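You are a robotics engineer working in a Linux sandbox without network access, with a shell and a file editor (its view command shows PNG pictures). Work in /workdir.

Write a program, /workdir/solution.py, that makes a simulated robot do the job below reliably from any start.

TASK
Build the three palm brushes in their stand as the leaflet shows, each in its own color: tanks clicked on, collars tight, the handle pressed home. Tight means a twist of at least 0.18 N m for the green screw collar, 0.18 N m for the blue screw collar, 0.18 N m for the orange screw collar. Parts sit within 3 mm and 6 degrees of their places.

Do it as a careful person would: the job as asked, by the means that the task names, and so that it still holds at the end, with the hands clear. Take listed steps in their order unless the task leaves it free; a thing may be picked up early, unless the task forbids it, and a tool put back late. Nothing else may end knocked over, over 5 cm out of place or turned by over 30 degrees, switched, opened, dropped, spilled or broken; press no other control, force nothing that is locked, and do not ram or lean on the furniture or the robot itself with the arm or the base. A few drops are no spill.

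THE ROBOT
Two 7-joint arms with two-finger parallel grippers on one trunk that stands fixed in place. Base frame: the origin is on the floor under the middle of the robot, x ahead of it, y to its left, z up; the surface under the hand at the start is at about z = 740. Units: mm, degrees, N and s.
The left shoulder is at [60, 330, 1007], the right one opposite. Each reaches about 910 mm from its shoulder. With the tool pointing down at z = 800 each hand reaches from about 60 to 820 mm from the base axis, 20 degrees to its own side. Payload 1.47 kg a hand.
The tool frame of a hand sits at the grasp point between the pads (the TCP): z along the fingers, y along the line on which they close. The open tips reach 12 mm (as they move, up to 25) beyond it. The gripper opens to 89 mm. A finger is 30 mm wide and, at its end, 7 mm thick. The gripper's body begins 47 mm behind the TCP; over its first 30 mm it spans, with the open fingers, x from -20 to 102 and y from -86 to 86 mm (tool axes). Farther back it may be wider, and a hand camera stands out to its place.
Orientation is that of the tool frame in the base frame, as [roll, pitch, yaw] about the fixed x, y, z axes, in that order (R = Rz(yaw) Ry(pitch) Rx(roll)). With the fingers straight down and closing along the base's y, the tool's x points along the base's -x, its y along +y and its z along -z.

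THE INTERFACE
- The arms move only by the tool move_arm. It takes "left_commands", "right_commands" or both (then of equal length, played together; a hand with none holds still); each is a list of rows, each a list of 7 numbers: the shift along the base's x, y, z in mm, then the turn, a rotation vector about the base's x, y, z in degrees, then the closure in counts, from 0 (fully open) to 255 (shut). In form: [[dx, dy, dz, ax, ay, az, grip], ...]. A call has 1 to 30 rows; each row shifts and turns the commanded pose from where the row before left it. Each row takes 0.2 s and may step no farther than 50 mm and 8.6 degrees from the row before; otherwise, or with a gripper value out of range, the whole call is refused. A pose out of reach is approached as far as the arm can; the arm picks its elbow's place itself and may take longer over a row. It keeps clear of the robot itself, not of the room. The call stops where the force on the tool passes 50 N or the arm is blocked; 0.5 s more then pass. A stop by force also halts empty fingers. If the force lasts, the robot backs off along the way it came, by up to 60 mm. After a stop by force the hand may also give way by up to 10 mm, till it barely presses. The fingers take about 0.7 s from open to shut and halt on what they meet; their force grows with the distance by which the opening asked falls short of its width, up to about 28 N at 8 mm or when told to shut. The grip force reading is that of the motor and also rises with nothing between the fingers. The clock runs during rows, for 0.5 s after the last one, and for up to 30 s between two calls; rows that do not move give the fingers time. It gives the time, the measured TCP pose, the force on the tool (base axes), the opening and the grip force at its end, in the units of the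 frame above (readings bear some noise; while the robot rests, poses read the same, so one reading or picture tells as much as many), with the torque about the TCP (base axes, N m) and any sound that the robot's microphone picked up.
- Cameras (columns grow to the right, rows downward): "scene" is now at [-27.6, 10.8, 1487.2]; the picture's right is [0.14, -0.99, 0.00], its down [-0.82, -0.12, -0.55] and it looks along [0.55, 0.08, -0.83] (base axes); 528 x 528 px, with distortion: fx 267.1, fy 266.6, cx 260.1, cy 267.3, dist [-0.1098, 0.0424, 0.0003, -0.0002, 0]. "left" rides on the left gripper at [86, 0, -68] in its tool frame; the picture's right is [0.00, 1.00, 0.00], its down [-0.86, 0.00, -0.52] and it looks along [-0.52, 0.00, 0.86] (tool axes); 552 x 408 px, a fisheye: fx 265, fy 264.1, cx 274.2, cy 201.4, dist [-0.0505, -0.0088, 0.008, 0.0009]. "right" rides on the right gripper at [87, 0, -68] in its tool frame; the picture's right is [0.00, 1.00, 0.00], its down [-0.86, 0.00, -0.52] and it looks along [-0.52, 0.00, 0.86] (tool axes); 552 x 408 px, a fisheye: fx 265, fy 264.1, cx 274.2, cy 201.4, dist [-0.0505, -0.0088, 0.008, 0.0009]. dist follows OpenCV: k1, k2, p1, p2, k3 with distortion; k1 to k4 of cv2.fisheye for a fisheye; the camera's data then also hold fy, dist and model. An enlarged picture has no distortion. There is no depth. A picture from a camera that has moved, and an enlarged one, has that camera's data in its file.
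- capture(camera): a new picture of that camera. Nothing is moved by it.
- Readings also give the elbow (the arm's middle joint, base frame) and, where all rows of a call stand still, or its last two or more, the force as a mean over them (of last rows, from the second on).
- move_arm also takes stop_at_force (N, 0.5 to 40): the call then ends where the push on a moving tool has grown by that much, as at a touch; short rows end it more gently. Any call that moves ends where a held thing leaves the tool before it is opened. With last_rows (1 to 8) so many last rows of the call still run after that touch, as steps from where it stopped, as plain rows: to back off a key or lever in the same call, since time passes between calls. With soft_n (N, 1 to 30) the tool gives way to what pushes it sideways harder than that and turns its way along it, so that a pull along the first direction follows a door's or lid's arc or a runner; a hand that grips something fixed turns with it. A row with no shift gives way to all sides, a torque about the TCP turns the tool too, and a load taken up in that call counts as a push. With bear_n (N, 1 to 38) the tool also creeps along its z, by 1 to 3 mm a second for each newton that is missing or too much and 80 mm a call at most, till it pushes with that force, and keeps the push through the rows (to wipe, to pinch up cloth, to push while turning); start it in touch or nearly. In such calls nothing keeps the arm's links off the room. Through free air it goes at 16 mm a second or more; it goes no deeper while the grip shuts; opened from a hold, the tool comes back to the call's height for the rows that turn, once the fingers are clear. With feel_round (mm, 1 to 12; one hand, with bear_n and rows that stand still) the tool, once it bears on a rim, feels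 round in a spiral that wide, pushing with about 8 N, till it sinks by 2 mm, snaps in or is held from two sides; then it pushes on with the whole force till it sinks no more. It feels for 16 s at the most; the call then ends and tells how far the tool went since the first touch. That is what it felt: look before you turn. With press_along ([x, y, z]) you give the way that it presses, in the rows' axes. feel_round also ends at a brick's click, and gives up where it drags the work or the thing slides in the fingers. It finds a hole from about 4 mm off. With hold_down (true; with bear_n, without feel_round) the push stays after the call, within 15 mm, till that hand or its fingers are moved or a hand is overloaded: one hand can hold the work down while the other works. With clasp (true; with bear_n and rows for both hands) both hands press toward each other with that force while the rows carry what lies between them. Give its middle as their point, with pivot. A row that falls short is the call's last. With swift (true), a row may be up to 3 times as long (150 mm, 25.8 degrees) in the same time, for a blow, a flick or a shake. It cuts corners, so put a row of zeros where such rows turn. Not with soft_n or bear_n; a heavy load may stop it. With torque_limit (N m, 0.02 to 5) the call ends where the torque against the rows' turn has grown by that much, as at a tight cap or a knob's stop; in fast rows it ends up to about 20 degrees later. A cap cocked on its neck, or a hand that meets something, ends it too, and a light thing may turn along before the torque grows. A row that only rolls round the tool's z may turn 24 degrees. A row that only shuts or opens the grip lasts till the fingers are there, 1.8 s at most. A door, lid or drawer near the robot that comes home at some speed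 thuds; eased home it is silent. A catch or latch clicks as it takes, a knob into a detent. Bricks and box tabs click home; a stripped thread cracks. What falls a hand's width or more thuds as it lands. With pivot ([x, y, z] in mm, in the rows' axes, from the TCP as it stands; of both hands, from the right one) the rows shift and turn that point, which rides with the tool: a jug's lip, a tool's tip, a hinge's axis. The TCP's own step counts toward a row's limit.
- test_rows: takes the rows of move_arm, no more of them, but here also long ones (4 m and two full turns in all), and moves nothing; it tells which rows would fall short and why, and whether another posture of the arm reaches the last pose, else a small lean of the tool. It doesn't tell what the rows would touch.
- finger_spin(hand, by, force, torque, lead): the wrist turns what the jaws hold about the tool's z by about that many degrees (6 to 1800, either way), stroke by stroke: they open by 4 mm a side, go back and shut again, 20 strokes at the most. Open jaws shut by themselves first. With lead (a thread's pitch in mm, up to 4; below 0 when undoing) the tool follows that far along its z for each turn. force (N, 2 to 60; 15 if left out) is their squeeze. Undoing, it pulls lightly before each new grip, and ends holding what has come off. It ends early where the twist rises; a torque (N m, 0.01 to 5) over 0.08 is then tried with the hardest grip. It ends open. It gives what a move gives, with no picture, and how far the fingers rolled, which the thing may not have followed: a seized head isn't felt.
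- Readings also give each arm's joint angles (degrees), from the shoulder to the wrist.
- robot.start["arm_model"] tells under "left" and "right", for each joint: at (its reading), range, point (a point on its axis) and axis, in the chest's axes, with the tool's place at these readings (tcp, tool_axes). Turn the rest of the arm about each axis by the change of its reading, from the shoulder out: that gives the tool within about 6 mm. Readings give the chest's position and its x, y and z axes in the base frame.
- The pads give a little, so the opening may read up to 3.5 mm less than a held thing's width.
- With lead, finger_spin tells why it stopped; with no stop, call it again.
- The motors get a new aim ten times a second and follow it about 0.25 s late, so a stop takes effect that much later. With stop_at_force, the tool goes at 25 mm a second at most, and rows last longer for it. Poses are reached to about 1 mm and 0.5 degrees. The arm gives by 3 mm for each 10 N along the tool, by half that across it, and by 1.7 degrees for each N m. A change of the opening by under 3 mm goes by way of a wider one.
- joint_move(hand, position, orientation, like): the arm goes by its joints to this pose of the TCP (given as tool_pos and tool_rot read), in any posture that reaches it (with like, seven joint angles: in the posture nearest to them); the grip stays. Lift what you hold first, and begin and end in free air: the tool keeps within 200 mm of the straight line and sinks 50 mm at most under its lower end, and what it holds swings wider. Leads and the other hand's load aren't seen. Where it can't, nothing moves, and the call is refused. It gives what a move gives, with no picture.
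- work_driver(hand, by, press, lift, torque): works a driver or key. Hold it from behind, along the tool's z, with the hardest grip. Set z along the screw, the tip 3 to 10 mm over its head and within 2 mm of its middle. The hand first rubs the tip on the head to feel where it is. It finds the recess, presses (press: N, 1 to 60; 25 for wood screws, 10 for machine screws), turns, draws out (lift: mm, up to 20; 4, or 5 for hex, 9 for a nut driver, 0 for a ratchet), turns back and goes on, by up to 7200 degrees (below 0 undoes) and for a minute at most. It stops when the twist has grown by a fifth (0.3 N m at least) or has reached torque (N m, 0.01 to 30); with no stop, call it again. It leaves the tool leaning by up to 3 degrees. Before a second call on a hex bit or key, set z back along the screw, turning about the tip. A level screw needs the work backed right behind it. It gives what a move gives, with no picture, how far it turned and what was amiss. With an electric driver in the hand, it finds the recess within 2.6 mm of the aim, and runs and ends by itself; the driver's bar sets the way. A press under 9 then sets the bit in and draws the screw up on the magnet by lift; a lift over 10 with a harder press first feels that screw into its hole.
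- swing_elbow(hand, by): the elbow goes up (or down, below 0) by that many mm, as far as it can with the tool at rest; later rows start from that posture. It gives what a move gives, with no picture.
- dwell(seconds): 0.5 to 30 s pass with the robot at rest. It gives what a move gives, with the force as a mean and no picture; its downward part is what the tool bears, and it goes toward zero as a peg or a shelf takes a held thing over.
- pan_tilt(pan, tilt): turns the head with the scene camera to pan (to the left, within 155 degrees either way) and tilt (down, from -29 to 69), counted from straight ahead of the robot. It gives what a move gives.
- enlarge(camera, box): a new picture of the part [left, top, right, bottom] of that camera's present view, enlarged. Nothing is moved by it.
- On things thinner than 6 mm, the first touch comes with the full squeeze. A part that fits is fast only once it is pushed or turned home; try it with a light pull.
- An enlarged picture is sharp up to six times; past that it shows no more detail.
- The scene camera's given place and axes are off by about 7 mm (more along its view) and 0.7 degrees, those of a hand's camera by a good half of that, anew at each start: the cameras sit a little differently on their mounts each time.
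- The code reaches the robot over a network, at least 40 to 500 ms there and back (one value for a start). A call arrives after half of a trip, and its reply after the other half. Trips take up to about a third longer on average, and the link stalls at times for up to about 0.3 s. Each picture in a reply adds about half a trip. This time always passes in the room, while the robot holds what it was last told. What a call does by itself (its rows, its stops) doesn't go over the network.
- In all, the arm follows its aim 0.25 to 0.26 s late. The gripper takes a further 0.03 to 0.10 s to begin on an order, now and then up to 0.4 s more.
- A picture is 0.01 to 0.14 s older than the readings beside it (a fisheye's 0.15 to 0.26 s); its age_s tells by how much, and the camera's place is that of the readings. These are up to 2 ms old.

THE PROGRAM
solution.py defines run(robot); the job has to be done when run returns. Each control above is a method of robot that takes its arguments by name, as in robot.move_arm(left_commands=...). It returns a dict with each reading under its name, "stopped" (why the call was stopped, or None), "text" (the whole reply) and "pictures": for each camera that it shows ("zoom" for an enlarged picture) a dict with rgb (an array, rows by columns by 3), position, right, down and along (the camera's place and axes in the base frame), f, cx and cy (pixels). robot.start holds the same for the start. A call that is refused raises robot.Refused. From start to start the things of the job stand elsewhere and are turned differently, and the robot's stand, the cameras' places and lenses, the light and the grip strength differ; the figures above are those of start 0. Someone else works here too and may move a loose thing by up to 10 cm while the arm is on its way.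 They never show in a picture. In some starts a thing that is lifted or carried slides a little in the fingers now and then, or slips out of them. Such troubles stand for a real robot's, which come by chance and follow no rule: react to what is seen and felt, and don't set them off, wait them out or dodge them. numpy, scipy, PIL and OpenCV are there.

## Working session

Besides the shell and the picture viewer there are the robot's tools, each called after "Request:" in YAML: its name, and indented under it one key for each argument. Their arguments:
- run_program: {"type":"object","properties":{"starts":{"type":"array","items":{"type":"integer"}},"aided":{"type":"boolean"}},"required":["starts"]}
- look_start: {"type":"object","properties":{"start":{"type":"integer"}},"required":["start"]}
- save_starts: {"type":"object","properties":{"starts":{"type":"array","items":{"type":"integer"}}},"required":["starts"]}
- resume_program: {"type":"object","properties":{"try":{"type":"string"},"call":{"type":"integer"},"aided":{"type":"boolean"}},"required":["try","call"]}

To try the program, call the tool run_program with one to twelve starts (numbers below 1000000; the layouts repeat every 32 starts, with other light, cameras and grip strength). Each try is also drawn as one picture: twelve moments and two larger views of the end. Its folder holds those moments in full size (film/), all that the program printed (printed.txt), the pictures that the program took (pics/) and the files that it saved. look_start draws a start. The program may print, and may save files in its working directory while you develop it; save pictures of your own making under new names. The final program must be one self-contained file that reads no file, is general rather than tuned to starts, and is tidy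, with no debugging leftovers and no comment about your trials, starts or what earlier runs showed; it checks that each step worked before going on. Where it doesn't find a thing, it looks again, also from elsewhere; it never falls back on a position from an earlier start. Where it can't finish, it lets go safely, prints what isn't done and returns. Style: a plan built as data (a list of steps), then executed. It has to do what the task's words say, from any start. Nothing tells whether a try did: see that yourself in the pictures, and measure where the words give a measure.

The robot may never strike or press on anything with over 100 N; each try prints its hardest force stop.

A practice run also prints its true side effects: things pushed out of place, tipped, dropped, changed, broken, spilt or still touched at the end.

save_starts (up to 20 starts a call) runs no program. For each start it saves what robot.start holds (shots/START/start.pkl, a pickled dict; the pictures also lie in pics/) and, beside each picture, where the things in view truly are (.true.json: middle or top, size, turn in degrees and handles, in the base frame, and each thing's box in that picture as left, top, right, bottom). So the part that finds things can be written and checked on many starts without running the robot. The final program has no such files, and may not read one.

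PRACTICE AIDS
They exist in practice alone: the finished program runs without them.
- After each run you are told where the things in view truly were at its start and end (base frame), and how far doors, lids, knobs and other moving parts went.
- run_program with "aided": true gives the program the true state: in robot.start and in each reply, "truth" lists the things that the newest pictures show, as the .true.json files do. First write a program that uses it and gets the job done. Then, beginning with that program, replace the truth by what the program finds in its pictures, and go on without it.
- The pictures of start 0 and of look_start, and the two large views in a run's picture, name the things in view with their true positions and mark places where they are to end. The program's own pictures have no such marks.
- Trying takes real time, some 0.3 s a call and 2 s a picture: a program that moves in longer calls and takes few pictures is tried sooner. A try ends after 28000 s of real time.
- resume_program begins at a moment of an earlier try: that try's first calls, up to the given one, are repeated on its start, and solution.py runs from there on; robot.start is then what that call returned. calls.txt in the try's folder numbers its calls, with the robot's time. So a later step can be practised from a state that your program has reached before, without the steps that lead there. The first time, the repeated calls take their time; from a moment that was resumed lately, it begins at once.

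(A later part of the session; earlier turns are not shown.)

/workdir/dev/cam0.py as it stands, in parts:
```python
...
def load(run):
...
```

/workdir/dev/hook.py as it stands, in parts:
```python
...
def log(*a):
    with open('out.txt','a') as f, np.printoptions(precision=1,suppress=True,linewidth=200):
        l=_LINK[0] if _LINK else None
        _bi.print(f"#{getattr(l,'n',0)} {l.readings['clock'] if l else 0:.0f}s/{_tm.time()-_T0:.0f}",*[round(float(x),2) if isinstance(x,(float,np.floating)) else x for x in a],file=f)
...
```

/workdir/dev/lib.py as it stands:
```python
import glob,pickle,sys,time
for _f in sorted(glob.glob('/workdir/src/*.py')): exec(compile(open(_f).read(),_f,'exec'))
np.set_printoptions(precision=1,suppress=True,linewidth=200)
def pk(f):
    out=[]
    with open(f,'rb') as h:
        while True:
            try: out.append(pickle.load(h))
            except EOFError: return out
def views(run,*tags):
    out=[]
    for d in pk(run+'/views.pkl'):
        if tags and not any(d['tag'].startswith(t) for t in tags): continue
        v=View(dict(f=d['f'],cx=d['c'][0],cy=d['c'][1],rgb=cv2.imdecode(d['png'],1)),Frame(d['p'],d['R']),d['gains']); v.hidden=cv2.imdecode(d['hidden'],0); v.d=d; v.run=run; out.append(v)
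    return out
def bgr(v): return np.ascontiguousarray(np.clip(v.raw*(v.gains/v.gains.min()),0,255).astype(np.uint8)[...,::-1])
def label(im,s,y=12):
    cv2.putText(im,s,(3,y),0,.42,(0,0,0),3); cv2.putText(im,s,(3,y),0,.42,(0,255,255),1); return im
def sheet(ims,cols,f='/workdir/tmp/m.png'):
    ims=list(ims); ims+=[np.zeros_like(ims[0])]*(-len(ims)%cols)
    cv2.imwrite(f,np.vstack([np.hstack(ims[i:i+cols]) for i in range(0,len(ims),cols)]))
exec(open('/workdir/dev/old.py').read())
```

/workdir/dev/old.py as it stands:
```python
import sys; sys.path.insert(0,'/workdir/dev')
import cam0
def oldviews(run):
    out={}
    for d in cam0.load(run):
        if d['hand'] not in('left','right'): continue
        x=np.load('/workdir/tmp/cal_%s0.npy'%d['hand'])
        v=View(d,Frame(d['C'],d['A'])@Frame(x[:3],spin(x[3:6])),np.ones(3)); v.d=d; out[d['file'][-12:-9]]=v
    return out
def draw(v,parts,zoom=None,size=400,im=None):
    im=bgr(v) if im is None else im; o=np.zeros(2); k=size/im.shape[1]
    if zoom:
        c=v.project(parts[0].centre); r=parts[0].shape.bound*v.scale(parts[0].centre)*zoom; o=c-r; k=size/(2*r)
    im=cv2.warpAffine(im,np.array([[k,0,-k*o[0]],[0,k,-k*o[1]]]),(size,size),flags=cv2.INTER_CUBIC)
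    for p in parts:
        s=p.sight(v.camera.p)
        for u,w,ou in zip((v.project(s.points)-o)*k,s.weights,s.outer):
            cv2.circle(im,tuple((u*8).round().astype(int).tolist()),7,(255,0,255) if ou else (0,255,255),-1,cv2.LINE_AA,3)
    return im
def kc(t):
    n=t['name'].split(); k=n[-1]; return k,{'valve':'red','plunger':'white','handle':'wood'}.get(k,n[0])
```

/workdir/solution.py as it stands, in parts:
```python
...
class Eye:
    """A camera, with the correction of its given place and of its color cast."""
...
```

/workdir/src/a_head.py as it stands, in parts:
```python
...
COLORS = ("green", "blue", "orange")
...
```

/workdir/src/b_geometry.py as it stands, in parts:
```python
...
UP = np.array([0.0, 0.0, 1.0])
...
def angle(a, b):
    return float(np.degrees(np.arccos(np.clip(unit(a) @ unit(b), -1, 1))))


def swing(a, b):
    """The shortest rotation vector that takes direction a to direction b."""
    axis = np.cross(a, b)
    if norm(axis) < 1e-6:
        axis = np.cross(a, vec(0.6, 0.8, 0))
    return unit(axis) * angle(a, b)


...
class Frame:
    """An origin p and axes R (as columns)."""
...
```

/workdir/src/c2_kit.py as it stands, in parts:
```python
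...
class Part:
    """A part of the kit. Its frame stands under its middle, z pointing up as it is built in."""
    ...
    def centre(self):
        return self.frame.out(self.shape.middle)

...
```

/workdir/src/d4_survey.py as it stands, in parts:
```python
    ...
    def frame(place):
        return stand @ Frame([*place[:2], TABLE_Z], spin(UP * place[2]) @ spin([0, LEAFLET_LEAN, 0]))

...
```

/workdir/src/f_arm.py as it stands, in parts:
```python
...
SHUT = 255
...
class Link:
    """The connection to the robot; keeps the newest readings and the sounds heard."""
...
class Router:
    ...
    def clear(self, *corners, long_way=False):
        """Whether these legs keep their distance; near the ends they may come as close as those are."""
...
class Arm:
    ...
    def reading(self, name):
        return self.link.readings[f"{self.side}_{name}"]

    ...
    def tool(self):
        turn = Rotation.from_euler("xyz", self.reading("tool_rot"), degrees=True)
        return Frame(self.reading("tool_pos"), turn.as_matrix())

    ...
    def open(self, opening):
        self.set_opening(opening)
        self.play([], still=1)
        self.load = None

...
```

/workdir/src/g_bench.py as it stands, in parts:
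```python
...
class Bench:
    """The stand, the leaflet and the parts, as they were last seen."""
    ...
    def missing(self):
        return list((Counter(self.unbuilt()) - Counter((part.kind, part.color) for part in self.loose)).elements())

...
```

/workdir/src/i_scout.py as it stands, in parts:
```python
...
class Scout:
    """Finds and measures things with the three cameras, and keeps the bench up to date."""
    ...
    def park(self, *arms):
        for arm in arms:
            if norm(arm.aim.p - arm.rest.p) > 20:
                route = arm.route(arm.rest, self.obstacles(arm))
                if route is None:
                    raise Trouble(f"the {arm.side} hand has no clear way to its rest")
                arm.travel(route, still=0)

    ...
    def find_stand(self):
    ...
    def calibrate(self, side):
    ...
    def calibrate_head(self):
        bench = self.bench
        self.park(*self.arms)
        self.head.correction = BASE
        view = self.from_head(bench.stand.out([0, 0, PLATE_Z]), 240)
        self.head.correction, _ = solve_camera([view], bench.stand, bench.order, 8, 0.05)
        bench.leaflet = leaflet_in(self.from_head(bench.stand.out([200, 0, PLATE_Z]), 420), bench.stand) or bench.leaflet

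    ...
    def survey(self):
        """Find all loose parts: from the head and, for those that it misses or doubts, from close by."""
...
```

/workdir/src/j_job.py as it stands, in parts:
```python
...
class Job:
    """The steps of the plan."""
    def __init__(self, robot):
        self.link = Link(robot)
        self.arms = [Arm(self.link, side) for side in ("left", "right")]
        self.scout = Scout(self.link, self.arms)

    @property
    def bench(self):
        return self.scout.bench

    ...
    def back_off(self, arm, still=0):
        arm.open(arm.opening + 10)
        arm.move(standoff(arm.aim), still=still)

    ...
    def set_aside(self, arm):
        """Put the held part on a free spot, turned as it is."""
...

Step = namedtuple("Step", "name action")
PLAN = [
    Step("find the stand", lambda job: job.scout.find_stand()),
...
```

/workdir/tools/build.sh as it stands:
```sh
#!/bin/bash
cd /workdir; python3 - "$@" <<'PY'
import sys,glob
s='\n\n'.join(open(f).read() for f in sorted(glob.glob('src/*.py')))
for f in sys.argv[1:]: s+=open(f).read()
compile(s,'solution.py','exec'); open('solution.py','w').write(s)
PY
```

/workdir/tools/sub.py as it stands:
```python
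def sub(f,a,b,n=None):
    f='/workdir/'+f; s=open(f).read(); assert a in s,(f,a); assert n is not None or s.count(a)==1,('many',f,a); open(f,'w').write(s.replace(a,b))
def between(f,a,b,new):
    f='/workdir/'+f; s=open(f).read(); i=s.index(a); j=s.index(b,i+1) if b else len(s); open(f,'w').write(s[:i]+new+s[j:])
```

```bash
cd /workdir && cat > dev/trace.py <<'E'

# ---- dev trace
import os as _os
_TRUTH={}
def _plain(o):
    if isinstance(o,Frame): return ('F',o.p,o.R)
    if isinstance(o,Part): return ('P',o.kind,o.color,_plain(o.frame),float(o.score),o.shows_from)
    if isinstance(o,list): return [_plain(x) for x in o]
    if isinstance(o,dict): return {k:_plain(x) for k,x in o.items()}
    return o
def _rich(o):
    if isinstance(o,tuple) and o and isinstance(o[0],str) and o[0]=='F': return Frame(*o[1:])
    if isinstance(o,tuple) and o and isinstance(o[0],str) and o[0]=='P': return Part(o[1],o[2],_rich(o[3]),*o[4:])
    if isinstance(o,list): return [_rich(x) for x in o]
    if isinstance(o,dict): return {k:_rich(x) for k,x in o.items()}
    return o
def _kc(t):
    n=t['name'].split(); k=n[-1]; return k,{'valve':'red','plunger':'white','handle':'wood'}.get(k,n[0])
def _d(p):
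    if p is None: return 'None'
    s=f"{p} {p.score:.2f} [{p.centre[0]:.1f} {p.centre[1]:.1f} {p.centre[2]:.1f}] t{p.tilt:.1f}"
    T=[t for t in _TRUTH.get('last') or [] if _kc(t)==(p.kind,p.color)]
    if T:
        t=min(T,key=lambda t:norm(p.centre-t['centre'])); e=p.centre-t['centre']; s+=f" (err {e[0]:.1f} {e[1]:.1f} {e[2]:.1f} t{t['tilt']})"
    return s
_c2=Link.__call__
def _c3(self,control,**k):
    r=_c2(self,control,**k)
    if 'truth' in r: _TRUTH['last']=r['truth']
    return r
Link.__call__=_c3
def print(*a): log('PRINT',*a); _bi.print(*a)
_LAST=[]
_look=Eye.look
def _l(self,*a): v=_look(self,*a); v.n=_LINK[0].n; _LAST.append(v); return v
Eye.look=_l
def _flush(tag,**extra):
    for v in _LAST:
        with open('views.pkl','ab') as f:
            _pk.dump(dict(n=v.n,tag=tag,png=cv2.imencode('.png',v.raw)[1],f=v.f,c=v.centre,p=v.camera.p,R=v.camera.R,gains=v.gains,hidden=cv2.imencode('.png',v.hidden)[1],truth=_TRUTH.get('last'),bench=_JOB[0].bench and _plain(vars(_JOB[0].bench)),**_plain(extra)),f)
    _LAST.clear()
def _wrap(owner,name,after):
    f=getattr(owner,name) if owner else globals()[name]
    def w(*a,**k):
        t=_tm.process_time()
        try: r=f(*a,**k)
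        except Trouble as e: after(None,*a); raise
        after(r,*a); return r
    setattr(owner,name,w) if owner else globals().__setitem__(name,w)
_wrap(Scout,'examine',lambda r,s,arm,p,*_:(log(' examine',arm.side,_d(r),'moved',r and norm(r.centre-p.centre),r and angle(r.frame.axis,p.frame.axis)),_flush('examine',part=p,found=r)))
_wrap(Scout,'seated',lambda r,s,v,p,*_:(log(' seated',bool(r),_d(_TRUTH['track']),'off',_TRUTH['track'].centre-p.centre),_flush('seated',part=p,found=_TRUTH['track'])))
_wrap(None,'track',lambda r,*a:_TRUTH.update(track=r))
_wrap(None,'in_fingers',lambda r,v,tool,p:(log(' held',_d(r),'slid',(r.centre-p.centre)@tool.R,swing(p.frame.axis,r.frame.axis)@tool.R),_flush('held',part=p,found=r,tool=tool)))
_wrap(Scout,'calibrate',lambda r,s,side:(log(' cal',s.bench.stand.p,s.bench.stand.yaw),_flush('cal')))
_wrap(Scout,'find_stand',lambda r,s:_flush('stand'))
_wrap(Scout,'calibrate_head',lambda r,s:_flush('calhead'))
_wrap(Scout,'add_missing',lambda r,s,*a:(log(' missing',s.bench.missing()),_flush('survey')))
_wrap(Scout,'survey',lambda r,s,*a:log(' survey','; '.join(_d(p) for p in s.bench.loose if p.tilt>5 or p.score<.7)))
_wrap(Job,'grip',lambda r,s,p,g:log(' grip',g.arm.side,f"lean {angle(g.tool.axis,-UP):.0f} skew {angle(g.tool.axis,-p.frame.axis):.0f} cost {g.cost:.0f} w {g.arm.opening} f {g.arm.reading('gripper_force')}"))
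_wrap(Job,'lower',lambda r,s,arm,tool,pu:log(' lower',pu,r,arm.tool.p-tool.p,'F',arm.force,f"lean {angle(tool.axis,-UP):.0f}"))
_wrap(Job,'hold_tank',lambda r,s,arm,tool:log(' hold',arm.side,arm.opening,arm.joints,arm.force))
_wrap(Arm,'roll',lambda r,a,by,*_:by<0 and log(' roll',by,a.tool.p,a.force,a.twist,a.joints,[(t['centre'][2],t['yaw'],t['tilt']) for t in _TRUTH.get('last') or [] if norm(a.tool.p-t['centre'])<50 and _kc(t)[0] in('collar','tank')]))
_JOB=[]
def _save(job,name):
    st=dict(bench=job.bench and vars(job.bench),mirages=job.scout.mirages,name=name,done=list(job.done),eyes=[[e.correction,e.offset,e.gains] for e in [a.eye for a in job.arms]+[job.scout.head]],arms=[[a.aim,a.closure,a.load,a.mount] for a in job.arms])
    _os.makedirs('st',exist_ok=True); _pk.dump(_plain(st),open(f"st/{getattr(job.link,'n',0)}.pkl",'wb'))
    with open('states.pkl','ab') as f: _pk.dump((getattr(job.link,'n',0),_plain(st)),f)
_init=Job.__init__
def _i(self,robot):
    st=None
    if robot.start['clock']>0:
        run,n=open('/workdir/dev/resume.txt').read().split(); first=_pk.load(open(f'/workdir/runs/{run}/first.pkl','rb')); robot.start['pictures']=first['pictures']
        with open(f'/workdir/runs/{run}/states.pkl','rb') as h:
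            while not st or st[0]!=int(n): st=_pk.load(h)
        st=_rich(st[1])
    _pk.dump(dict(robot.start),open('first.pkl','wb'))
    _init(self,robot); _JOB.append(self); _LINK.append(self.link)
    if st:
        self.link.n=int(n); self.scout.bench=Bench(None,None,None); vars(self.bench).update(st['bench']); self.scout.mirages=st['mirages']; self.done=set(st['done'])
        for e,x in zip([a.eye for a in self.arms]+[self.scout.head],st['eyes']): e.correction,e.offset,e.gains=x
        for a,x in zip(self.arms,st['arms']): a.aim,a.closure,a.load,a.mount=x
Job.__init__=_i
_do=Job.do
def _d2(self,step):
    log('STEP',str(step),f'cpu {_tm.process_time():.0f}'); _save(self,str(step)); return _do(self,step)
Job.do=_d2
E
sed -i "s/    _os.makedirs('st'.*//" dev/trace.py
python3 - <<'E'
exec(open('tools/sub.py').read())
between('src/j_job.py','\nStep = namedtuple',None,'''    def clear_hands(self):
        self.scout.park(*self.arms)

    def let_go(self):
        """Put down what the hands hold and take them out of the way."""
        for arm in sorted(self.arms, key=lambda arm: -arm.aim.p[2]):
            if arm.load and arm.opening > 6:
                self.set_aside(arm)
            elif arm.closure == SHUT:
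                self.back_off(arm)
        self.clear_hands()

    def do(self, step):
        step.action(self, *step.arguments)
        self.done.add(str(step))


class Step(namedtuple("Step", "words action arguments", defaults=[()])):
    def __str__(self):
        return self.words.format(*self.arguments)


PLAN = [
    Step("find the stand", lambda job: job.scout.find_stand()),
    Step("calibrate the left camera", lambda job: job.scout.calibrate("left")),
    Step("calibrate the right camera", lambda job: job.scout.calibrate("right")),
    Step("calibrate the head camera", lambda job: job.scout.calibrate_head()),
    Step("survey the parts", lambda job: job.scout.survey()),
    *(Step("put in the {} of the {} brush", Job.install, (kind, brush)) for kind in STACK for brush in COLORS),
    *(Step("screw down the {} collar", Job.screw, (brush,)) for brush in COLORS),
    *(Step("tighten the {} collar", Job.tighten, (brush,)) for brush in COLORS),
    Step("put in the {}", Job.install, ("handle", None)),
    Step("clear the hands", Job.clear_hands),
]


def run(robot):
    job = Job(robot)
    for step in PLAN:
        for _ in range(3):
            try:
                job.do(step)
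                break
            except Trouble as trouble:
                print(f"{step}: {trouble}")
                job.let_go()
        else:
            return
''')
sub('src/j_job.py','''        self.scout = Scout(self.link, self.arms)
''','''        self.scout = Scout(self.link, self.arms)
        self.done = set()
''')
E
timeout 300 python3 dev/mock.py 2 && tools/build.sh dev/hook.py dev/trace.py
```

```text
2 [608.   -5.2   0. ] clock 851 picks 19 jm 6 cpu 35
```

Request:
run_program:
  starts: [15,4,0]
  aided: true

```text
start 15: the program ran to its end; ended at 507 s after 295 calls; force stops 0; side effects: none; picture: runs/019_start15/film.png
truly, at the start (base frame, mm): green brush head middle [425.0, 363.0, 770.0], turned 88.0 degrees; soap valve middle [485.0, 81.0, 763.0], turned 28.0 degrees; soap plunger middle [448.0, -238.0, 772.0], turned -95.0 degrees; green push button middle [403.0, -326.0, 761.0], turned 94.0 degrees; blue brush head middle [567.0, 172.0, 770.0], turned 17.0 degrees; soap valve middle [465.0, 244.0, 763.0], turned 69.0 degrees; soap plunger middle [653.0, -154.0, 772.0], turned -115.0 degrees; blue push button middle [694.0, -30.0, 749.0], turned 87.0 degrees; orange brush head middle [391.0, 184.0, 770.0], turned 154.0 degrees; soap valve middle [501.0, -278.0, 763.0], turned 136.0 degrees; soap plunger middle [348.0, 27.0, 760.0], turned -57.0 degrees; orange push button middle [386.0, -168.0, 761.0], turned 86.0 degrees; green soap tank middle [543.0, 355.0, 776.0], turned -176.0 degrees; green screw collar middle [709.0, -302.0, 748.0], turned -47.0 degrees; blue soap tank middle [585.0, 279.0, 776.0], turned 122.0 degrees; blue screw collar middle [370.0, -261.0, 760.0], turned 91.0 degrees
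truly, at the end (base frame, mm): green brush head middle [559.0, 80.0, 780.0], turned 56.0 degrees; soap valve middle [635.0, 174.0, 763.0], turned 28.0 degrees; soap plunger middle [448.0, -238.0, 772.0], turned -95.0 degrees; green push button middle [403.0, -326.0, 761.0], turned 94.0 degrees; blue brush head middle [558.0, -6.0, 780.0], turned 2.0 degrees; soap valve middle [465.0, 244.0, 763.0], turned 69.0 degrees; soap plunger middle [653.0, -154.0, 772.0], turned -115.0 degrees; blue push button middle [694.0, -30.0, 749.0], turned 87.0 degrees; orange brush head middle [559.0, -91.0, 780.0], turned 138.0 degrees; soap valve middle [501.0, -278.0, 763.0], turned 136.0 degrees; soap plunger middle [348.0, 27.0, 760.0], turned -57.0 degrees; orange push button middle [386.0, -168.0, 761.0], turned 86.0 degrees; green soap tank middle [543.0, 355.0, 776.0], turned -176.0 degrees; green screw collar middle [709.0, -302.0, 748.0], turned -47.0 degrees; blue soap tank middle [585.0, 279.0, 776.0], turned 121.0 degrees; blue screw collar middle [370.0, -261.0, 760.0], turned 91.0 degrees
put in the head of the orange brush: the orange head is not where it was
put in the valve of the green brush: the red valve does not go in
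put in the valve of the green brush: the red valve does not go in
put in the valve of the green brush: the red valve does not go in

start 4: the program crashed; ended at 9 s after 6 calls; force stops 0; side effects: none; picture: runs/019_start4/film.png
truly, at the start (base frame, mm): green brush head middle [416.0, 291.0, 770.0], turned 38.0 degrees; soap valve middle [445.0, -115.0, 763.0], turned 53.0 degrees; soap plunger middle [472.0, -51.0, 772.0], turned -24.0 degrees; green push button middle [683.0, -20.0, 757.0], turned -114.0 degrees; blue brush head middle [666.0, 158.0, 770.0], turned 84.0 degrees; soap valve middle [340.0, 445.0, 751.0], turned 54.0 degrees; soap plunger middle [443.0, -4.0, 772.0], turned -136.0 degrees; blue push button middle [481.0, -185.0, 761.0], turned 122.0 degrees; orange brush head middle [708.0, 354.0, 758.0], turned -107.0 degrees; soap valve middle [603.0, 277.0, 763.0], turned -19.0 degrees; soap plunger middle [355.0, 215.0, 760.0], turned -2.0 degrees; orange push button middle [671.0, -204.0, 761.0], turned 17.0 degrees; green soap tank middle [483.0, 455.0, 776.0], turned 96.0 degrees; green screw collar middle [589.0, -80.0, 760.0], turned -90.0 degrees; blue soap tank middle [415.0, 206.0, 776.0], turned -88.0 degrees; blue screw collar middle [382.0, 47.0, 760.0], turned -70.0 degrees
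truly, at the end (base frame, mm): green brush head middle [416.0, 291.0, 770.0], turned 38.0 degrees; soap valve middle [445.0, -115.0, 763.0], turned 53.0 degrees; soap plunger middle [472.0, -51.0, 772.0], turned -24.0 degrees; green push button middle [683.0, -20.0, 757.0], turned -114.0 degrees; blue brush head middle [666.0, 158.0, 770.0], turned 84.0 degrees; soap valve middle [340.0, 445.0, 751.0], turned 54.0 degrees; soap plunger middle [443.0, -4.0, 772.0], turned -136.0 degrees; blue push button middle [481.0, -185.0, 761.0], turned 122.0 degrees; orange brush head middle [708.0, 354.0, 758.0], turned -107.0 degrees; soap valve middle [603.0, 277.0, 763.0], turned -19.0 degrees; soap plunger middle [355.0, 215.0, 760.0], turned -2.0 degrees; orange push button middle [671.0, -204.0, 761.0], turned 17.0 degrees; green soap tank middle [483.0, 455.0, 776.0], turned 96.0 degrees; green screw collar middle [589.0, -80.0, 760.0], turned -90.0 degrees; blue soap tank middle [415.0, 206.0, 776.0], turned -88.0 degrees; blue screw collar middle [382.0, 47.0, 760.0], turned -70.0 degrees
Traceback (most recent call last):
  File "solution.py", line 2152, in run
    job.do(step)
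    ~~~~~~^^^^^^
  File "solution.py", line 2266, in _d2
    log('STEP',str(step),f'cpu {_tm.process_time():.0f}'); _save(self,str(step)); return _do(self,step)
                                                                                         ~~~^^^^^^^^^^^
  File "solution.py", line 2124, in do
    step.action(self, *step.arguments)
    ~~~~~~~~~~~^^^^^^^^^^^^^^^^^^^^^^^
  File "solution.py", line 2134, in <lambda>
    Step("find the stand", lambda job: job.scout.find_stand()),
                                       ~~~~~~~~~~~~~~~~~~~~^^
  File "solution.py", line 2227, in w
    try: r=f(*a,**k)
           ~^^^^^^^^
  File "solution.py", line 1744, in find_stand
    self.head.lens = self.link("pan_tilt", pan=gaze[0], tilt=gaze[1])["pictures"]["scene"]
                     ~~~~~~~~~~~~~~~~~~~~~~~~~~~~~~~~~~~~~~~~~~~~~~~~~~~~~~~~~~~~^^^^^^^^^
KeyError: 'scene'

start 0: the program ran to its end; ended at 379 s after 248 calls; force stops 0; side effects: none; picture: runs/019_start0/film.png
truly, at the start (base frame, mm): green brush head middle [538.0, 224.0, 770.0], turned 96.0 degrees; soap valve middle [378.0, 51.0, 763.0], turned -29.0 degrees; soap plunger middle [434.0, -307.0, 772.0], turned 177.0 degrees; green push button middle [396.0, -193.0, 761.0], turned 85.0 degrees; blue brush head middle [603.0, 371.0, 770.0], turned 65.0 degrees; soap valve middle [664.0, 25.0, 763.0], turned 57.0 degrees; soap plunger middle [437.0, -243.0, 772.0], turned 21.0 degrees; blue push button middle [567.0, -236.0, 761.0], turned 171.0 degrees; orange brush head middle [428.0, 190.0, 770.0], turned 26.0 degrees; soap valve middle [417.0, -147.0, 763.0], turned -32.0 degrees; soap plunger middle [432.0, 3.0, 772.0], turned -56.0 degrees; orange push button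 middle [618.0, -347.0, 757.0], turned 52.0 degrees; green soap tank middle [387.0, 423.0, 776.0], turned 48.0 degrees; green screw collar middle [679.0, -128.0, 759.0], turned -55.0 degrees; blue soap tank middle [444.0, 498.0, 764.0], turned 130.0 degrees; blue screw collar middle [520.0, -150.0, 760.0], turned -90.0 degrees
truly, at the end (base frame, mm): green brush head middle [618.0, 241.0, 770.0], turned 93.0 degrees; soap valve middle [378.0, 51.0, 763.0], turned -29.0 degrees; soap plunger middle [434.0, -307.0, 772.0], turned 177.0 degrees; green push button middle [396.0, -193.0, 761.0], turned 85.0 degrees; blue brush head middle [603.0, 371.0, 770.0], turned 65.0 degrees; soap valve middle [664.0, 25.0, 763.0], turned 57.0 degrees; soap plunger middle [437.0, -243.0, 772.0], turned 21.0 degrees; blue push button middle [567.0, -236.0, 761.0], turned 171.0 degrees; orange brush head middle [428.0, 190.0, 770.0], turned 26.0 degrees; soap valve middle [417.0, -147.0, 763.0], turned -32.0 degrees; soap plunger middle [432.0, 3.0, 772.0], turned -56.0 degrees; orange push button middle [618.0, -347.0, 757.0], turned 53.0 degrees; green soap tank middle [387.0, 423.0, 776.0], turned 48.0 degrees; green screw collar middle [679.0, -128.0, 759.0], turned -55.0 degrees; blue soap tank middle [444.0, 498.0, 764.0], turned 130.0 degrees; blue screw collar middle [520.0, -150.0, 760.0], turned -90.0 degrees
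put in the head of the green brush: the green head does not go in
put in the head of the green brush: the green head does not go in
put in the head of the green brush: the green head does not go in
```

```bash
cd /workdir && head -60 runs/019_start15/out.txt | cut -c1-330; echo; sed -n 8,22p runs/019_start0/out.txt | cut -c1-330
```

```text
#0 0s/0 STEP find the stand cpu 1
#5 6s/10 STEP calibrate the left camera cpu 4
#15 24s/23  cal [558.2  -5.1   0. ] -0.23
#15 24s/23 STEP calibrate the right camera cpu 5
#26 44s/36  cal [558.2  -5.2  -0. ] -0.22
#26 44s/36 STEP calibrate the head camera cpu 5
#29 48s/40 STEP survey the parts cpu 7
#33 48s/79  missing [('plunger', 'white')]
#37 48s/94  missing [('plunger', 'white')]
#39 90s/102  missing [('plunger', 'white')]
#41 95s/106  missing [('plunger', 'white')]
#43 99s/111  missing [('plunger', 'white')]
#45 104s/116  missing [('plunger', 'white')]
#47 108s/120  missing []
#47 108s/120  survey orange tank 0.69 [661.1 299.2 776.0] t0.0; orange head 0.64 [397.8 186.9 770.0] t180.0 (err 6.8 2.9 0.0 t0)
#47 108s/120 STEP put in the head of the green brush cpu 54
#50 117s/126  examine left green head 0.90 [424.6 363.0 770.0] t0.0 (err -0.4 -0.0 -0.0 t0) moved 2.22 0.03
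#54 126s/132  grip left lean 0 skew 0 cost 14 w 53.0 f 28.4
#56 130s/137  held green head 0.71 [558.1 80.0 817.4] t0.2 (err 0.1 0.0 0.4 t0) slid [-0.  0.  0.] [-0.   0.2 -0. ]
#59 136s/142  lower seat True [ 0.4 -0.5  0.4] F [-1.2  0.   1.6] lean 1
#62 139s/145  seated True green head 0.87 [559.4 80.2 780.1] t0.4 (err 0.4 0.2 0.1 t0) off [ 0.8 -0.6  0.1]
#62 139s/145 STEP put in the head of the blue brush cpu 57
#64 142s/148  examine left blue head 0.91 [566.9 171.7 770.0] t0.0 (err -0.1 -0.3 0.0 t0) moved 1.11 0.03
#68 150s/154  grip left lean 0 skew 0 cost 17 w 54.1 f 27.7
#70 153s/157  held blue head 0.72 [558.2 -5.4 816.7] t0.1 (err 0.2 0.6 -0.3 t0) slid [-0.3  0.1 -0. ] [-0.1  0.   0. ]
#77 163s/164  lower seat True [-0.2 -0.8  0.3] F [-0.2  0.4  0. ] lean 0
#80 166s/167  seated True blue head 0.90 [558.4 -6.1 780.1] t0.3 (err 0.4 -0.1 0.1 t0) off [ 0.2 -0.9  0.1]
#80 166s/167 STEP put in the head of the orange brush cpu 60
#83 171s/178  examine left None moved None None
#83 171s/178 PRINT put in the head of the orange brush: the orange head is not where it was
#84 181s/181 STEP put in the head of the orange brush cpu 65
#88 181s/208  missing []
#90 208s/219  missing []
#92 212s/222  missing []
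#92 212s/222  survey 
#94 216s/225  examine left orange head 0.91 [391.1 183.9 770.0] t0.0 (err 0.1 -0.1 -0.0 t0) moved 0.08 0.03
#98 224s/230  grip left lean 0 skew 0 cost 14 w 53.8 f 27.6
#100 228s/234  held orange head 0.73 [557.9 -91.4 818.7] t0.1 (err -0.1 0.6 0.7 t0) slid [-0.3 -0.1  0.1] [-0.   0.1  0. ]
#107 238s/241  lower seat True [0.5 0.3 0.1] F [0.  0.7 2.4] lean 0
#110 241s/244  seated True orange head 0.86 [558.8 -91.3 780.1] t0.4 (err -0.2 -0.3 0.1 t0) off [ 0.9 -0.1  0.1]
#110 241s/244 STEP put in the valve of the green brush cpu 92
#112 244s/247  examine left red valve 0.95 [484.9 80.8 763.0] t0.0 (err -0.1 -0.2 -0.0 t0) moved 1.1 0.03
#116 252s/252  grip left lean 0 skew 0 cost 21 w 13.6 f 27.9
#118 254s/255  held red valve 0.70 [558.3 81.9 834.1] t0.4 (err -0.7 0.9 0.1 t1) slid [-1.3 -0.2  0.2] [-0.4  0.1 -0. ]
#122 261s/259  lower seat False [-1.8  1.1 38.1] F [ 0.2 -0.6 -0.4] lean 0
#124 262s/262  held red valve 0.70 [558.6 79.7 834.6] t0.5 (err -0.4 0.7 -0.4 t1) slid [0.1 0.4 0.2] [-0.1  0.2 -0. ]
#131 272s/269  lower seat False [-0.2  0.  36.7] F [ 0.4  1.4 -0.3] lean 0
#133 273s/271  held red valve 0.72 [559.1 80.3 834.0] t0.1 (err -0.9 0.3 -1.0 t0) slid [-0.2 -0.2  0.1] [-0.  -0.1  0. ]
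#139 282s/277  lower seat False [-0.2 -0.1 38.5] F [-0.5 -0.1 -0.3] lean 1
#141 284s/279  held red valve 0.73 [559.2 80.2 834.6] t0.1 (err -0.8 0.2 -0.4 t0) slid [-0.1 -0.   0.1] [-0.  0. -0.]
#145 290s/284  lower seat False [-0.4 -1.  38.4] F [ 0.4 -0.2  0.3] lean 1
#147 292s/287  held red valve 0.72 [559.2 79.7 834.6] t0.0 (err -0.8 0.7 -0.4 t0) slid [0.1 0.2 0.1] [ 0.  -0.1  0. ]
#155 303s/296  lower seat False [-0.   0.2 39. ] F [-0.6  0.5  0.5] lean 0
#157 304s/298  held red valve 0.73 [559.2 80.5 835.0] t0.1 (err -0.8 0.5 -1.0 t0) slid [-0.2 -0.1  0. ] [ 0.  0. -0.]
#165 315s/307  lower seat False [ 0.  -0.  37.8] F [ 0.2  0.1 -0.9] lean 0
#165 315s/307 PRINT put in the valve of the green brush: the red valve does not go in
#170 326s/314 STEP put in the valve of the green brush cpu 97
#172 331s/319  examine left red valve 0.96 [635.2 173.5 763.0] t0.0 (err 0.2 -0.5 -0.0 t0) moved 1.66 0.06
#177 340s/326  grip left lean 0 skew 0 cost 23 w 14.0 f 27.5
#179 342s/330  held red valve 0.69 [559.3 81.4 833.5] t0.7 (err -0.7 0.4 -0.5 t2) slid [-0.8 -0.4  0.1] [ 0.7 -0.   0. ]

#33 43s/76  missing [('plunger', 'white'), ('button', 'orange')]
#37 43s/90  missing [('plunger', 'white'), ('button', 'orange')]
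#39 82s/97  missing [('plunger', 'white'), ('button', 'orange')]
#41 87s/102  missing [('plunger', 'white'), ('button', 'orange')]
#43 92s/107  missing [('button', 'orange')]
#46 101s/112  missing [('button', 'orange')]
#48 104s/114  missing [('button', 'orange')]
#50 107s/116  missing [('button', 'orange')]
#53 115s/121  missing [('button', 'orange')]
#55 118s/123  missing [('button', 'orange')]
#58 125s/127  missing [('button', 'orange')]
#60 128s/129  missing []
#60 128s/129  survey blue tank 0.75 [454.1 502.0 763.3] t90.2 (err 10.1 4.0 -0.7 t90); orange head 0.70 [436.9 193.1 770.0] t180.0 (err 8.9 3.1 0.0 t0); green collar 0.67 [667.5 -128.8 766.0] t62.7 (err -11.5 -0.8 7.0 t29); orange button 0.87 [616.5 -347.1 757.9] t36.8 (err -1.5 -0.1 0.9 t36)
#60 128s/129 STEP put in the head of the green brush cpu 53
#63 135s/134  examine left green head 0.92 [538.2 224.1 769.9] t0.0 (err 0.2 0.1 -0.1 t0) moved 0.22 0.02
```

```bash
cd /workdir && cat > tools/calls.py <<'E'
import sys,pickle,numpy as np
run,a,b=sys.argv[1],int(sys.argv[2]),int(sys.argv[3]); names=sys.argv[4:]
h=open(f'/workdir/runs/{run}/calls.pkl','rb')
while True:
    try: c=pickle.load(h)
    except EOFError: break
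    if a<=c['n']<=b:
        k=dict(c['args']); r=c['r']; s='left' if 'left_commands' in k or k.get('hand')=='left' else 'right'
        if c['name']=='enlarge': print(c['n'],'look',k['camera']); continue
        rows=np.array(k.pop(s+'_commands',[[0]*7])); f=lambda v:' '.join(f'{x:g}' for x in v)
        T=[(f(t['centre']),t['tilt'],t['yaw']) for t in r.get('truth') or [] if any(n in t['name'] for n in names)]
        print(c['n'],r['clock'],s[0],len(rows),'d',f(rows[:,:6].sum(0).round(1)+0),'g',int(rows[-1,6]),*[f'{x[:4]}={y}' for x,y in k.items() if x not in('position','orientation','like')],'| p',f(r[s+'_tool_pos']),'F',f(r[s+'_contact_force']),'T',r[s+'_ft_torque'][2],'w',r[s+'_gripper_width'],(r['stopped'] or '')[:150],*[l for l in r['text'].split('\n') if l.startswith('heard')],*T)
E
python3 tools/calls.py 019_start15 117 139; sed -n 22,30p runs/019_start0/out.txt | cut -c1-200; python3 tools/calls.py 019_start0 68 82
python3 - <<'E'
exec(open('/workdir/dev/lib.py').read())
vs=views('runs/019_start4') if __import__('os').path.exists('runs/019_start4/views.pkl') else []
print(len(vs),glob.glob('runs/019_start4/pics/*.png'))
print(pk('runs/019_start4/calls.pkl')[-1]['r']['text'][-400:])
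E
```

```text
117 253.8 l 7 d 74 -0.4 43.7 0 0 -0.2 g 255 swif=True | p 559 81.3 863.9 F 0 -0.2 0.6 T 0.04 w 13.6 
118 look left
119 255.5 l 1 d 1 -1 0 0.4 -0.1 0 g 255 | p 560.6 79.6 864 F -0.6 -0.7 0.3 T 0.0 w 13.6 
120 257.6 l 7 d 0 0 -27.3 0 0 0 g 255 stop=4 | p 560.2 79.3 837.4 F 0.2 0.3 -0.5 T 0.02 w 13.6 
121 259.2 l 6 d 0 0 -10.5 0 0 0 g 255 stop=4 | p 560.5 79.5 831.3 F -0.9 1 0.7 T -0.02 w 13.6 stopped in row 5 (left hand): the force on the tool changed by as much as was asked; the commanded pose now lies on the row's line, as far along as th
122 260.6 l 4 d -1.5 0.9 32.8 -0.6 0 -0.1 g 255 | p 558.2 80.5 864.4 F 0.2 -0.6 -0.4 T 0.01 w 13.6 
123 262.1 l 4 d 1 -1 0.2 0.4 -0.1 0 g 255 swif=True | p 559.4 79.5 864.6 F 0.1 -0.8 0.1 T 0.02 w 13.6 
124 look left
125 263.6 l 1 d 0.2 0.3 0 0.1 0.1 0 g 255 | p 559.4 79.5 864.5 F 0 0.2 -0.1 T 0.02 w 13.6 
126 265.6 l 7 d 0 0 -27.3 0 0 0 g 255 stop=4 | p 559.1 79.3 835.9 F 0.1 0.1 -0.4 T 0.04 w 13.6 
127 266.7 l 2 d 0.9 0.4 0.9 0 0 0 g 255 | p 560.5 79.5 837.1 F -0.1 0.1 1.4 T 0.01 w 13.6 
128 267.7 l 2 d -0.2 0.2 -0.1 0 0 0 g 255 | p 560.4 80.7 837.3 F -0.6 0 0.4 T 0.03 w 13.6 
129 268.8 l 2 d -0.2 -0.7 -0.2 0 0 0 g 255 | p 560.2 79.4 837.3 F -0.7 -0.5 -0.6 T -0.02 w 13.6 
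130 270.5 l 6 d 0 0 -10.5 0 0 0 g 255 stop=4 | p 560.6 79.6 831.4 F 0.4 0.3 1.1 T -0.01 w 13.6 stopped in row 6 (left hand): the force on the tool changed by as much as was asked; the commanded pose now lies on the row's line, as far along as th
131 272.0 l 4 d -0.6 -0.2 32.9 0.4 -0.1 -0.1 g 255 | p 560 79.8 863.2 F 0.4 1.4 -0.3 T 0.02 w 13.6 
132 273.4 l 4 d 0.2 0.3 0.2 0.1 0.1 0 g 255 swif=True | p 560 79.6 864.1 F 0.7 -0.5 0.3 T 0.01 w 13.6 
133 look left
134 274.9 l 1 d 0.1 -0.3 0 0 -0.1 0 g 255 | p 560 79.6 864.1 F -0.5 -0.1 -0.4 T -0.01 w 13.6 
135 277.0 l 7 d 0 0 -27.4 0 0 0 g 255 stop=4 | p 559.7 79.6 836.6 F -0.1 0.1 0 T -0.03 w 13.6 
136 278.0 l 2 d 0.4 -0.1 0.4 0 0 0 g 255 | p 560.9 79.5 837 F 0.1 0.7 -0.4 T -0.01 w 13.6 
137 279.0 l 2 d -0.5 0 0.1 0 0 0 g 255 | p 560 79.8 837.1 F 0.2 -0.2 0.3 T -0.01 w 13.6 
138 280.6 l 6 d 0 0 -10.5 0 0 0 g 255 stop=4 | p 560.3 79.6 830.9 F -0.4 0.1 0.3 T -0.05 w 13.6 stopped in row 5 (left hand): the force on the tool changed by as much as was asked; the commanded pose now lies on the row's line, as far along as th
139 282.1 l 4 d -0.1 0.2 33.6 0 0.2 -0.1 g 255 | p 560.1 79.4 865.1 F -0.5 -0.1 -0.3 T 0.0 w 13.6 
#63 135s/134  examine left green head 0.92 [538.2 224.1 769.9] t0.0 (err 0.2 0.1 -0.1 t0) moved 0.22 0.02
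#67 143s/138  grip left lean 0 skew 0 cost 16 w 54.3 f 27.8
#69 145s/142  held green head 0.73 [560.0 129.1 817.9] t0.5 (err -0.0 0.1 -0.1 t0) slid [-0.8 -0.3  0.2] [-0.1  0.2  0. ]
#73 152s/147  lower seat False [-0.6  0.7 36.6] F [0.  0.2 0.2] lean 0
#75 153s/149  held green head 0.73 [559.5 130.2 818.3] t0.1 (err -0.5 1.2 0.3 t0) slid [-0.4  0.  -0.3] [-0.   0.1 -0. ]
#80 160s/155  lower seat False [-0.3  1.4 38.2] F [-1.1 -0.3 -0.5] lean 0
#82 162s/158  held green head 0.73 [559.9 131.4 818.4] t0.6 (err -0.1 0.4 0.4 t1) slid [0.3 0.1 0.1] [ 0.   0.6 -0. ]
#88 169s/163  lower seat False [-0.3  0.4 38.2] F [ 0.1  0.1 -0.9] lean 1
#90 171s/166  held green head 0.72 [559.4 130.8 818.4] t0.1 (err -0.6 0.8 0.4 t0) slid [-0.2 -0.3 -0.1] [-0.   0.1 -0. ]
68 145.3 l 7 d 21.2 -93.5 20.3 0 0.1 -1.4 g 255 swif=True | p 560.1 128.8 836.9 F -0.1 0.1 -1.2 T -0.01 w 54.3 
69 look left
70 147.2 l 1 d 0.6 -0.8 0 0.2 0.1 0 g 255 | p 560.2 128.8 837.6 F -0.1 0 0.2 T -0.05 w 54.3 
71 148.9 l 6 d 0 0 -23.8 0 0 0 g 255 stop=4 | p 560.1 129.7 813.5 F -0.4 0.2 -0.1 T 0.0 w 54.3 
72 150.5 l 8 d 0 0 -15.2 0 0 0 g 255 stop=6 | p 559.8 129.7 809.4 F -1.3 0 0.7 T 0.01 w 54.3 stopped in row 5 (left hand): the force on the tool changed by as much as was asked; the commanded pose now lies on the row's line, as far along as th
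73 151.8 l 3 d -0.5 0.9 27.4 -0.2 -0.2 0 g 255 | p 559.3 130.6 835.6 F 0 0.2 0.2 T 0.0 w 54.3 
74 153.2 l 4 d 0.6 -0.8 0.2 0.2 0.1 0 g 255 swif=True | p 560 129.6 837 F -0.3 -0.7 -0.6 T 0.02 w 54.3 
75 look left
76 154.7 l 1 d 0.4 -0.2 0 0.1 0.1 0 g 255 | p 560 129.5 837.1 F 0.4 -1.1 -0.3 T -0.02 w 54.3 
77 156.4 l 6 d 0 0 -24.3 0 0 0 g 255 stop=4 | p 559.1 129.7 812 F -0.5 0.8 -0.5 T -0.02 w 54.3 
78 157.4 l 2 d 1 0 0.6 0 0 0 g 255 | p 560.2 129.7 812.9 F 0.1 1 -0.1 T 0.01 w 54.3 
79 158.9 l 8 d 0 0 -15.2 0 0 0 g 255 stop=6 | p 560.9 129.3 809.7 F 0.4 0.2 0.3 T -0.02 w 54.3 stopped in row 5 (left hand): the force on the tool changed by as much as was asked; the commanded pose now lies on the row's line, as far along as th
80 160.1 l 3 d -1 0.6 27.3 0 0 0 g 255 | p 560 131.1 836.9 F -1.1 -0.3 -0.5 T -0.02 w 54.3 
81 161.5 l 4 d 0.4 -0.2 -0.3 0.1 0.1 0 g 255 swif=True | p 560.2 131 837.2 F 0.4 0.3 0.2 T 0.03 w 54.3 
82 look left
0 ['runs/019_start4/pics/004_zoom.png', 'runs/019_start4/pics/000_scene.png', 'runs/019_start4/pics/005_zoom.png', 'runs/019_start4/pics/000_left.png', 'runs/019_start4/pics/000_right.png', 'runs/019_start4/pics/006_zoom.png']
5]
right_tool_rot: [-180.0, -0.2, -9.9]
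right_contact_force: [0.0, 0.0, 0.0]
right_ft_torque: [-0.02, 0.01, -0.01]
right_gripper_width: 88.7
right_gripper_force: 0.0
right_joint angles: [-24.6, -35.1, -10.5, 136.8, -6.0, 77.7, -22.0]
right_elbow: [-59.1, -285.3, 1276.7]
chest position: [-0.1, -0.0, 1007.1]
chest axes: [[1.0, 0.0, 0.0], [0.0, 1.0, 0.0], [0.0, 0.0, 1.0]]
head pan, tilt: [-0.1, 52.1]
```

```bash
cd /workdir && head -7 runs/019_start0/out.txt; tail -42 runs/007_start0/solution.py; cat runs/007_start0/printed.txt | cut -c1-200 | head -60
```

```text
#0 0s/0 STEP find the stand cpu 1
#5 6s/10 STEP calibrate the left camera cpu 4
#15 22s/21  cal [557.9  45.1   0. ] -0.11
#15 22s/21 STEP calibrate the right camera cpu 4
#26 39s/34  cal [557.8  44.4   0. ] -1.35
#26 39s/34 STEP calibrate the head camera cpu 5
#29 43s/39 STEP survey the parts cpu 7
            if np.linalg.norm((s.pose(h)[0]-p)[:2])<tol: break
def cnt(w): return int(np.clip(round(252-w*2.82),0,255))
def ext(w): return 25-57*(1-np.sqrt(1-((w/2-7.5)/57)**2))
import builtins
def print(*a,**k):
    with open('out.txt','a') as f: builtins.print(*a,**k,file=f)
def run(robot):
    b=B(robot); h='right'
    b.call('move_arm',left_commands=[[0,0,0,0,0,-18,0]]*10,right_commands=[[0,0,0,0,0,-18,0]]*10)
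    b.go(h,[470,-70,800],down(0))
    for w in (89,70,50,26,0):
        b.jaw(h,cnt(w)); b.go(h,[470,-70,752+ext(w)+4]); b.by(h,[0,0,-8],step=.5,stop_at_force=4); b.show(h,f'touch {w} {752+ext(w):.1f}'); b.call('dwell',seconds=.5); b.show(h); b.go(h,[470,-70,800])
    b.jaw(h,0)
    b.go(h,[500,-200,950])
    S=np.array([558,131,762])
    def pick(h,xy,tip,w,yaw=0):
        b.jaw(h,cnt(w+20)); b.go(h,[*xy,900],down(yaw)); b.fine(h,[*xy,752+tip+ext(w)+25],down(yaw)); b.fine(h,[*xy,752+tip+ext(w)],down(yaw)); b.show(h,'pre'); b.jaw(h,255); b.show(h,'grip'); b.by(h,[0,0,100]); b.show(h,'lift')
        b.zoom(h,b.pose(h)[0]-[0,0,ext(w)],w/2+15)
    def side(h,w,H):
        o='left' if h=='right' else 'right'; sg=1 if h=='left' else -1
        b.go(h,[500,sg*100,1000],down(90*sg),settle=2); b.show(h,'side'); b.jaw(o,0)
        b.look(o,[500,sg*100,1000-ext(w)],90*sg,90,220,H,off=-31)
        b.go(o,[450,-sg*250,1000],down(0))
    def put(h,z,f=8):
        b.go(h,[*S[:2],920],down(0)); b.fine(h,[*S[:2],z+28],down(0)); b.show(h,'above')
        b.by(h,[0,0,-32],step=2,stop_at_force=f); b.show(h,f'down exp {z:.1f}')
    def leave(h,w):
        b.jaw(h,cnt(w+12)); b.show(h,'open'); b.by(h,[0,0,40]); b.jaw(h,0); b.zoom(h,b.pose(h)[0]-[0,0,65],40); b.by(h,[0,0,60])
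    h='left'
    pick(h,(538,224),18,54); side(h,54,40); put(h,762+18+ext(54)); leave(h,54); b.go(h,[450,300,1000])
    h='right'
    pick(h,(417,-147),16.5,14,yaw=-20); side(h,14,30); put(h,762+19+16.5+25); leave(h,14); b.go(h,[450,-250,1000])
    h='left'
    pick(h,(387,423),15,47,yaw=50); side(h,47,40); put(h,762+29+15+ext(47),5)
    for f in (10,20,30):
        b.rows(h,[[0]*6+[255]]*6,bear_n=f); b.show(h,f'bear {f}')
    leave(h,47); b.go(h,[450,300,1000])
    h='right'
    pick(h,(437,-243),35,18,yaw=90); side(h,18,35); put(h,762+29+36-24+35+25); leave(h,18)
    pick(h,(396,-193),4,26); side(h,26,30); put(h,762+29+47+4+25); leave(h,26)
    for t in b.last['truth']:
        if abs(t['centre'][1]-131)<30: print(t)
```

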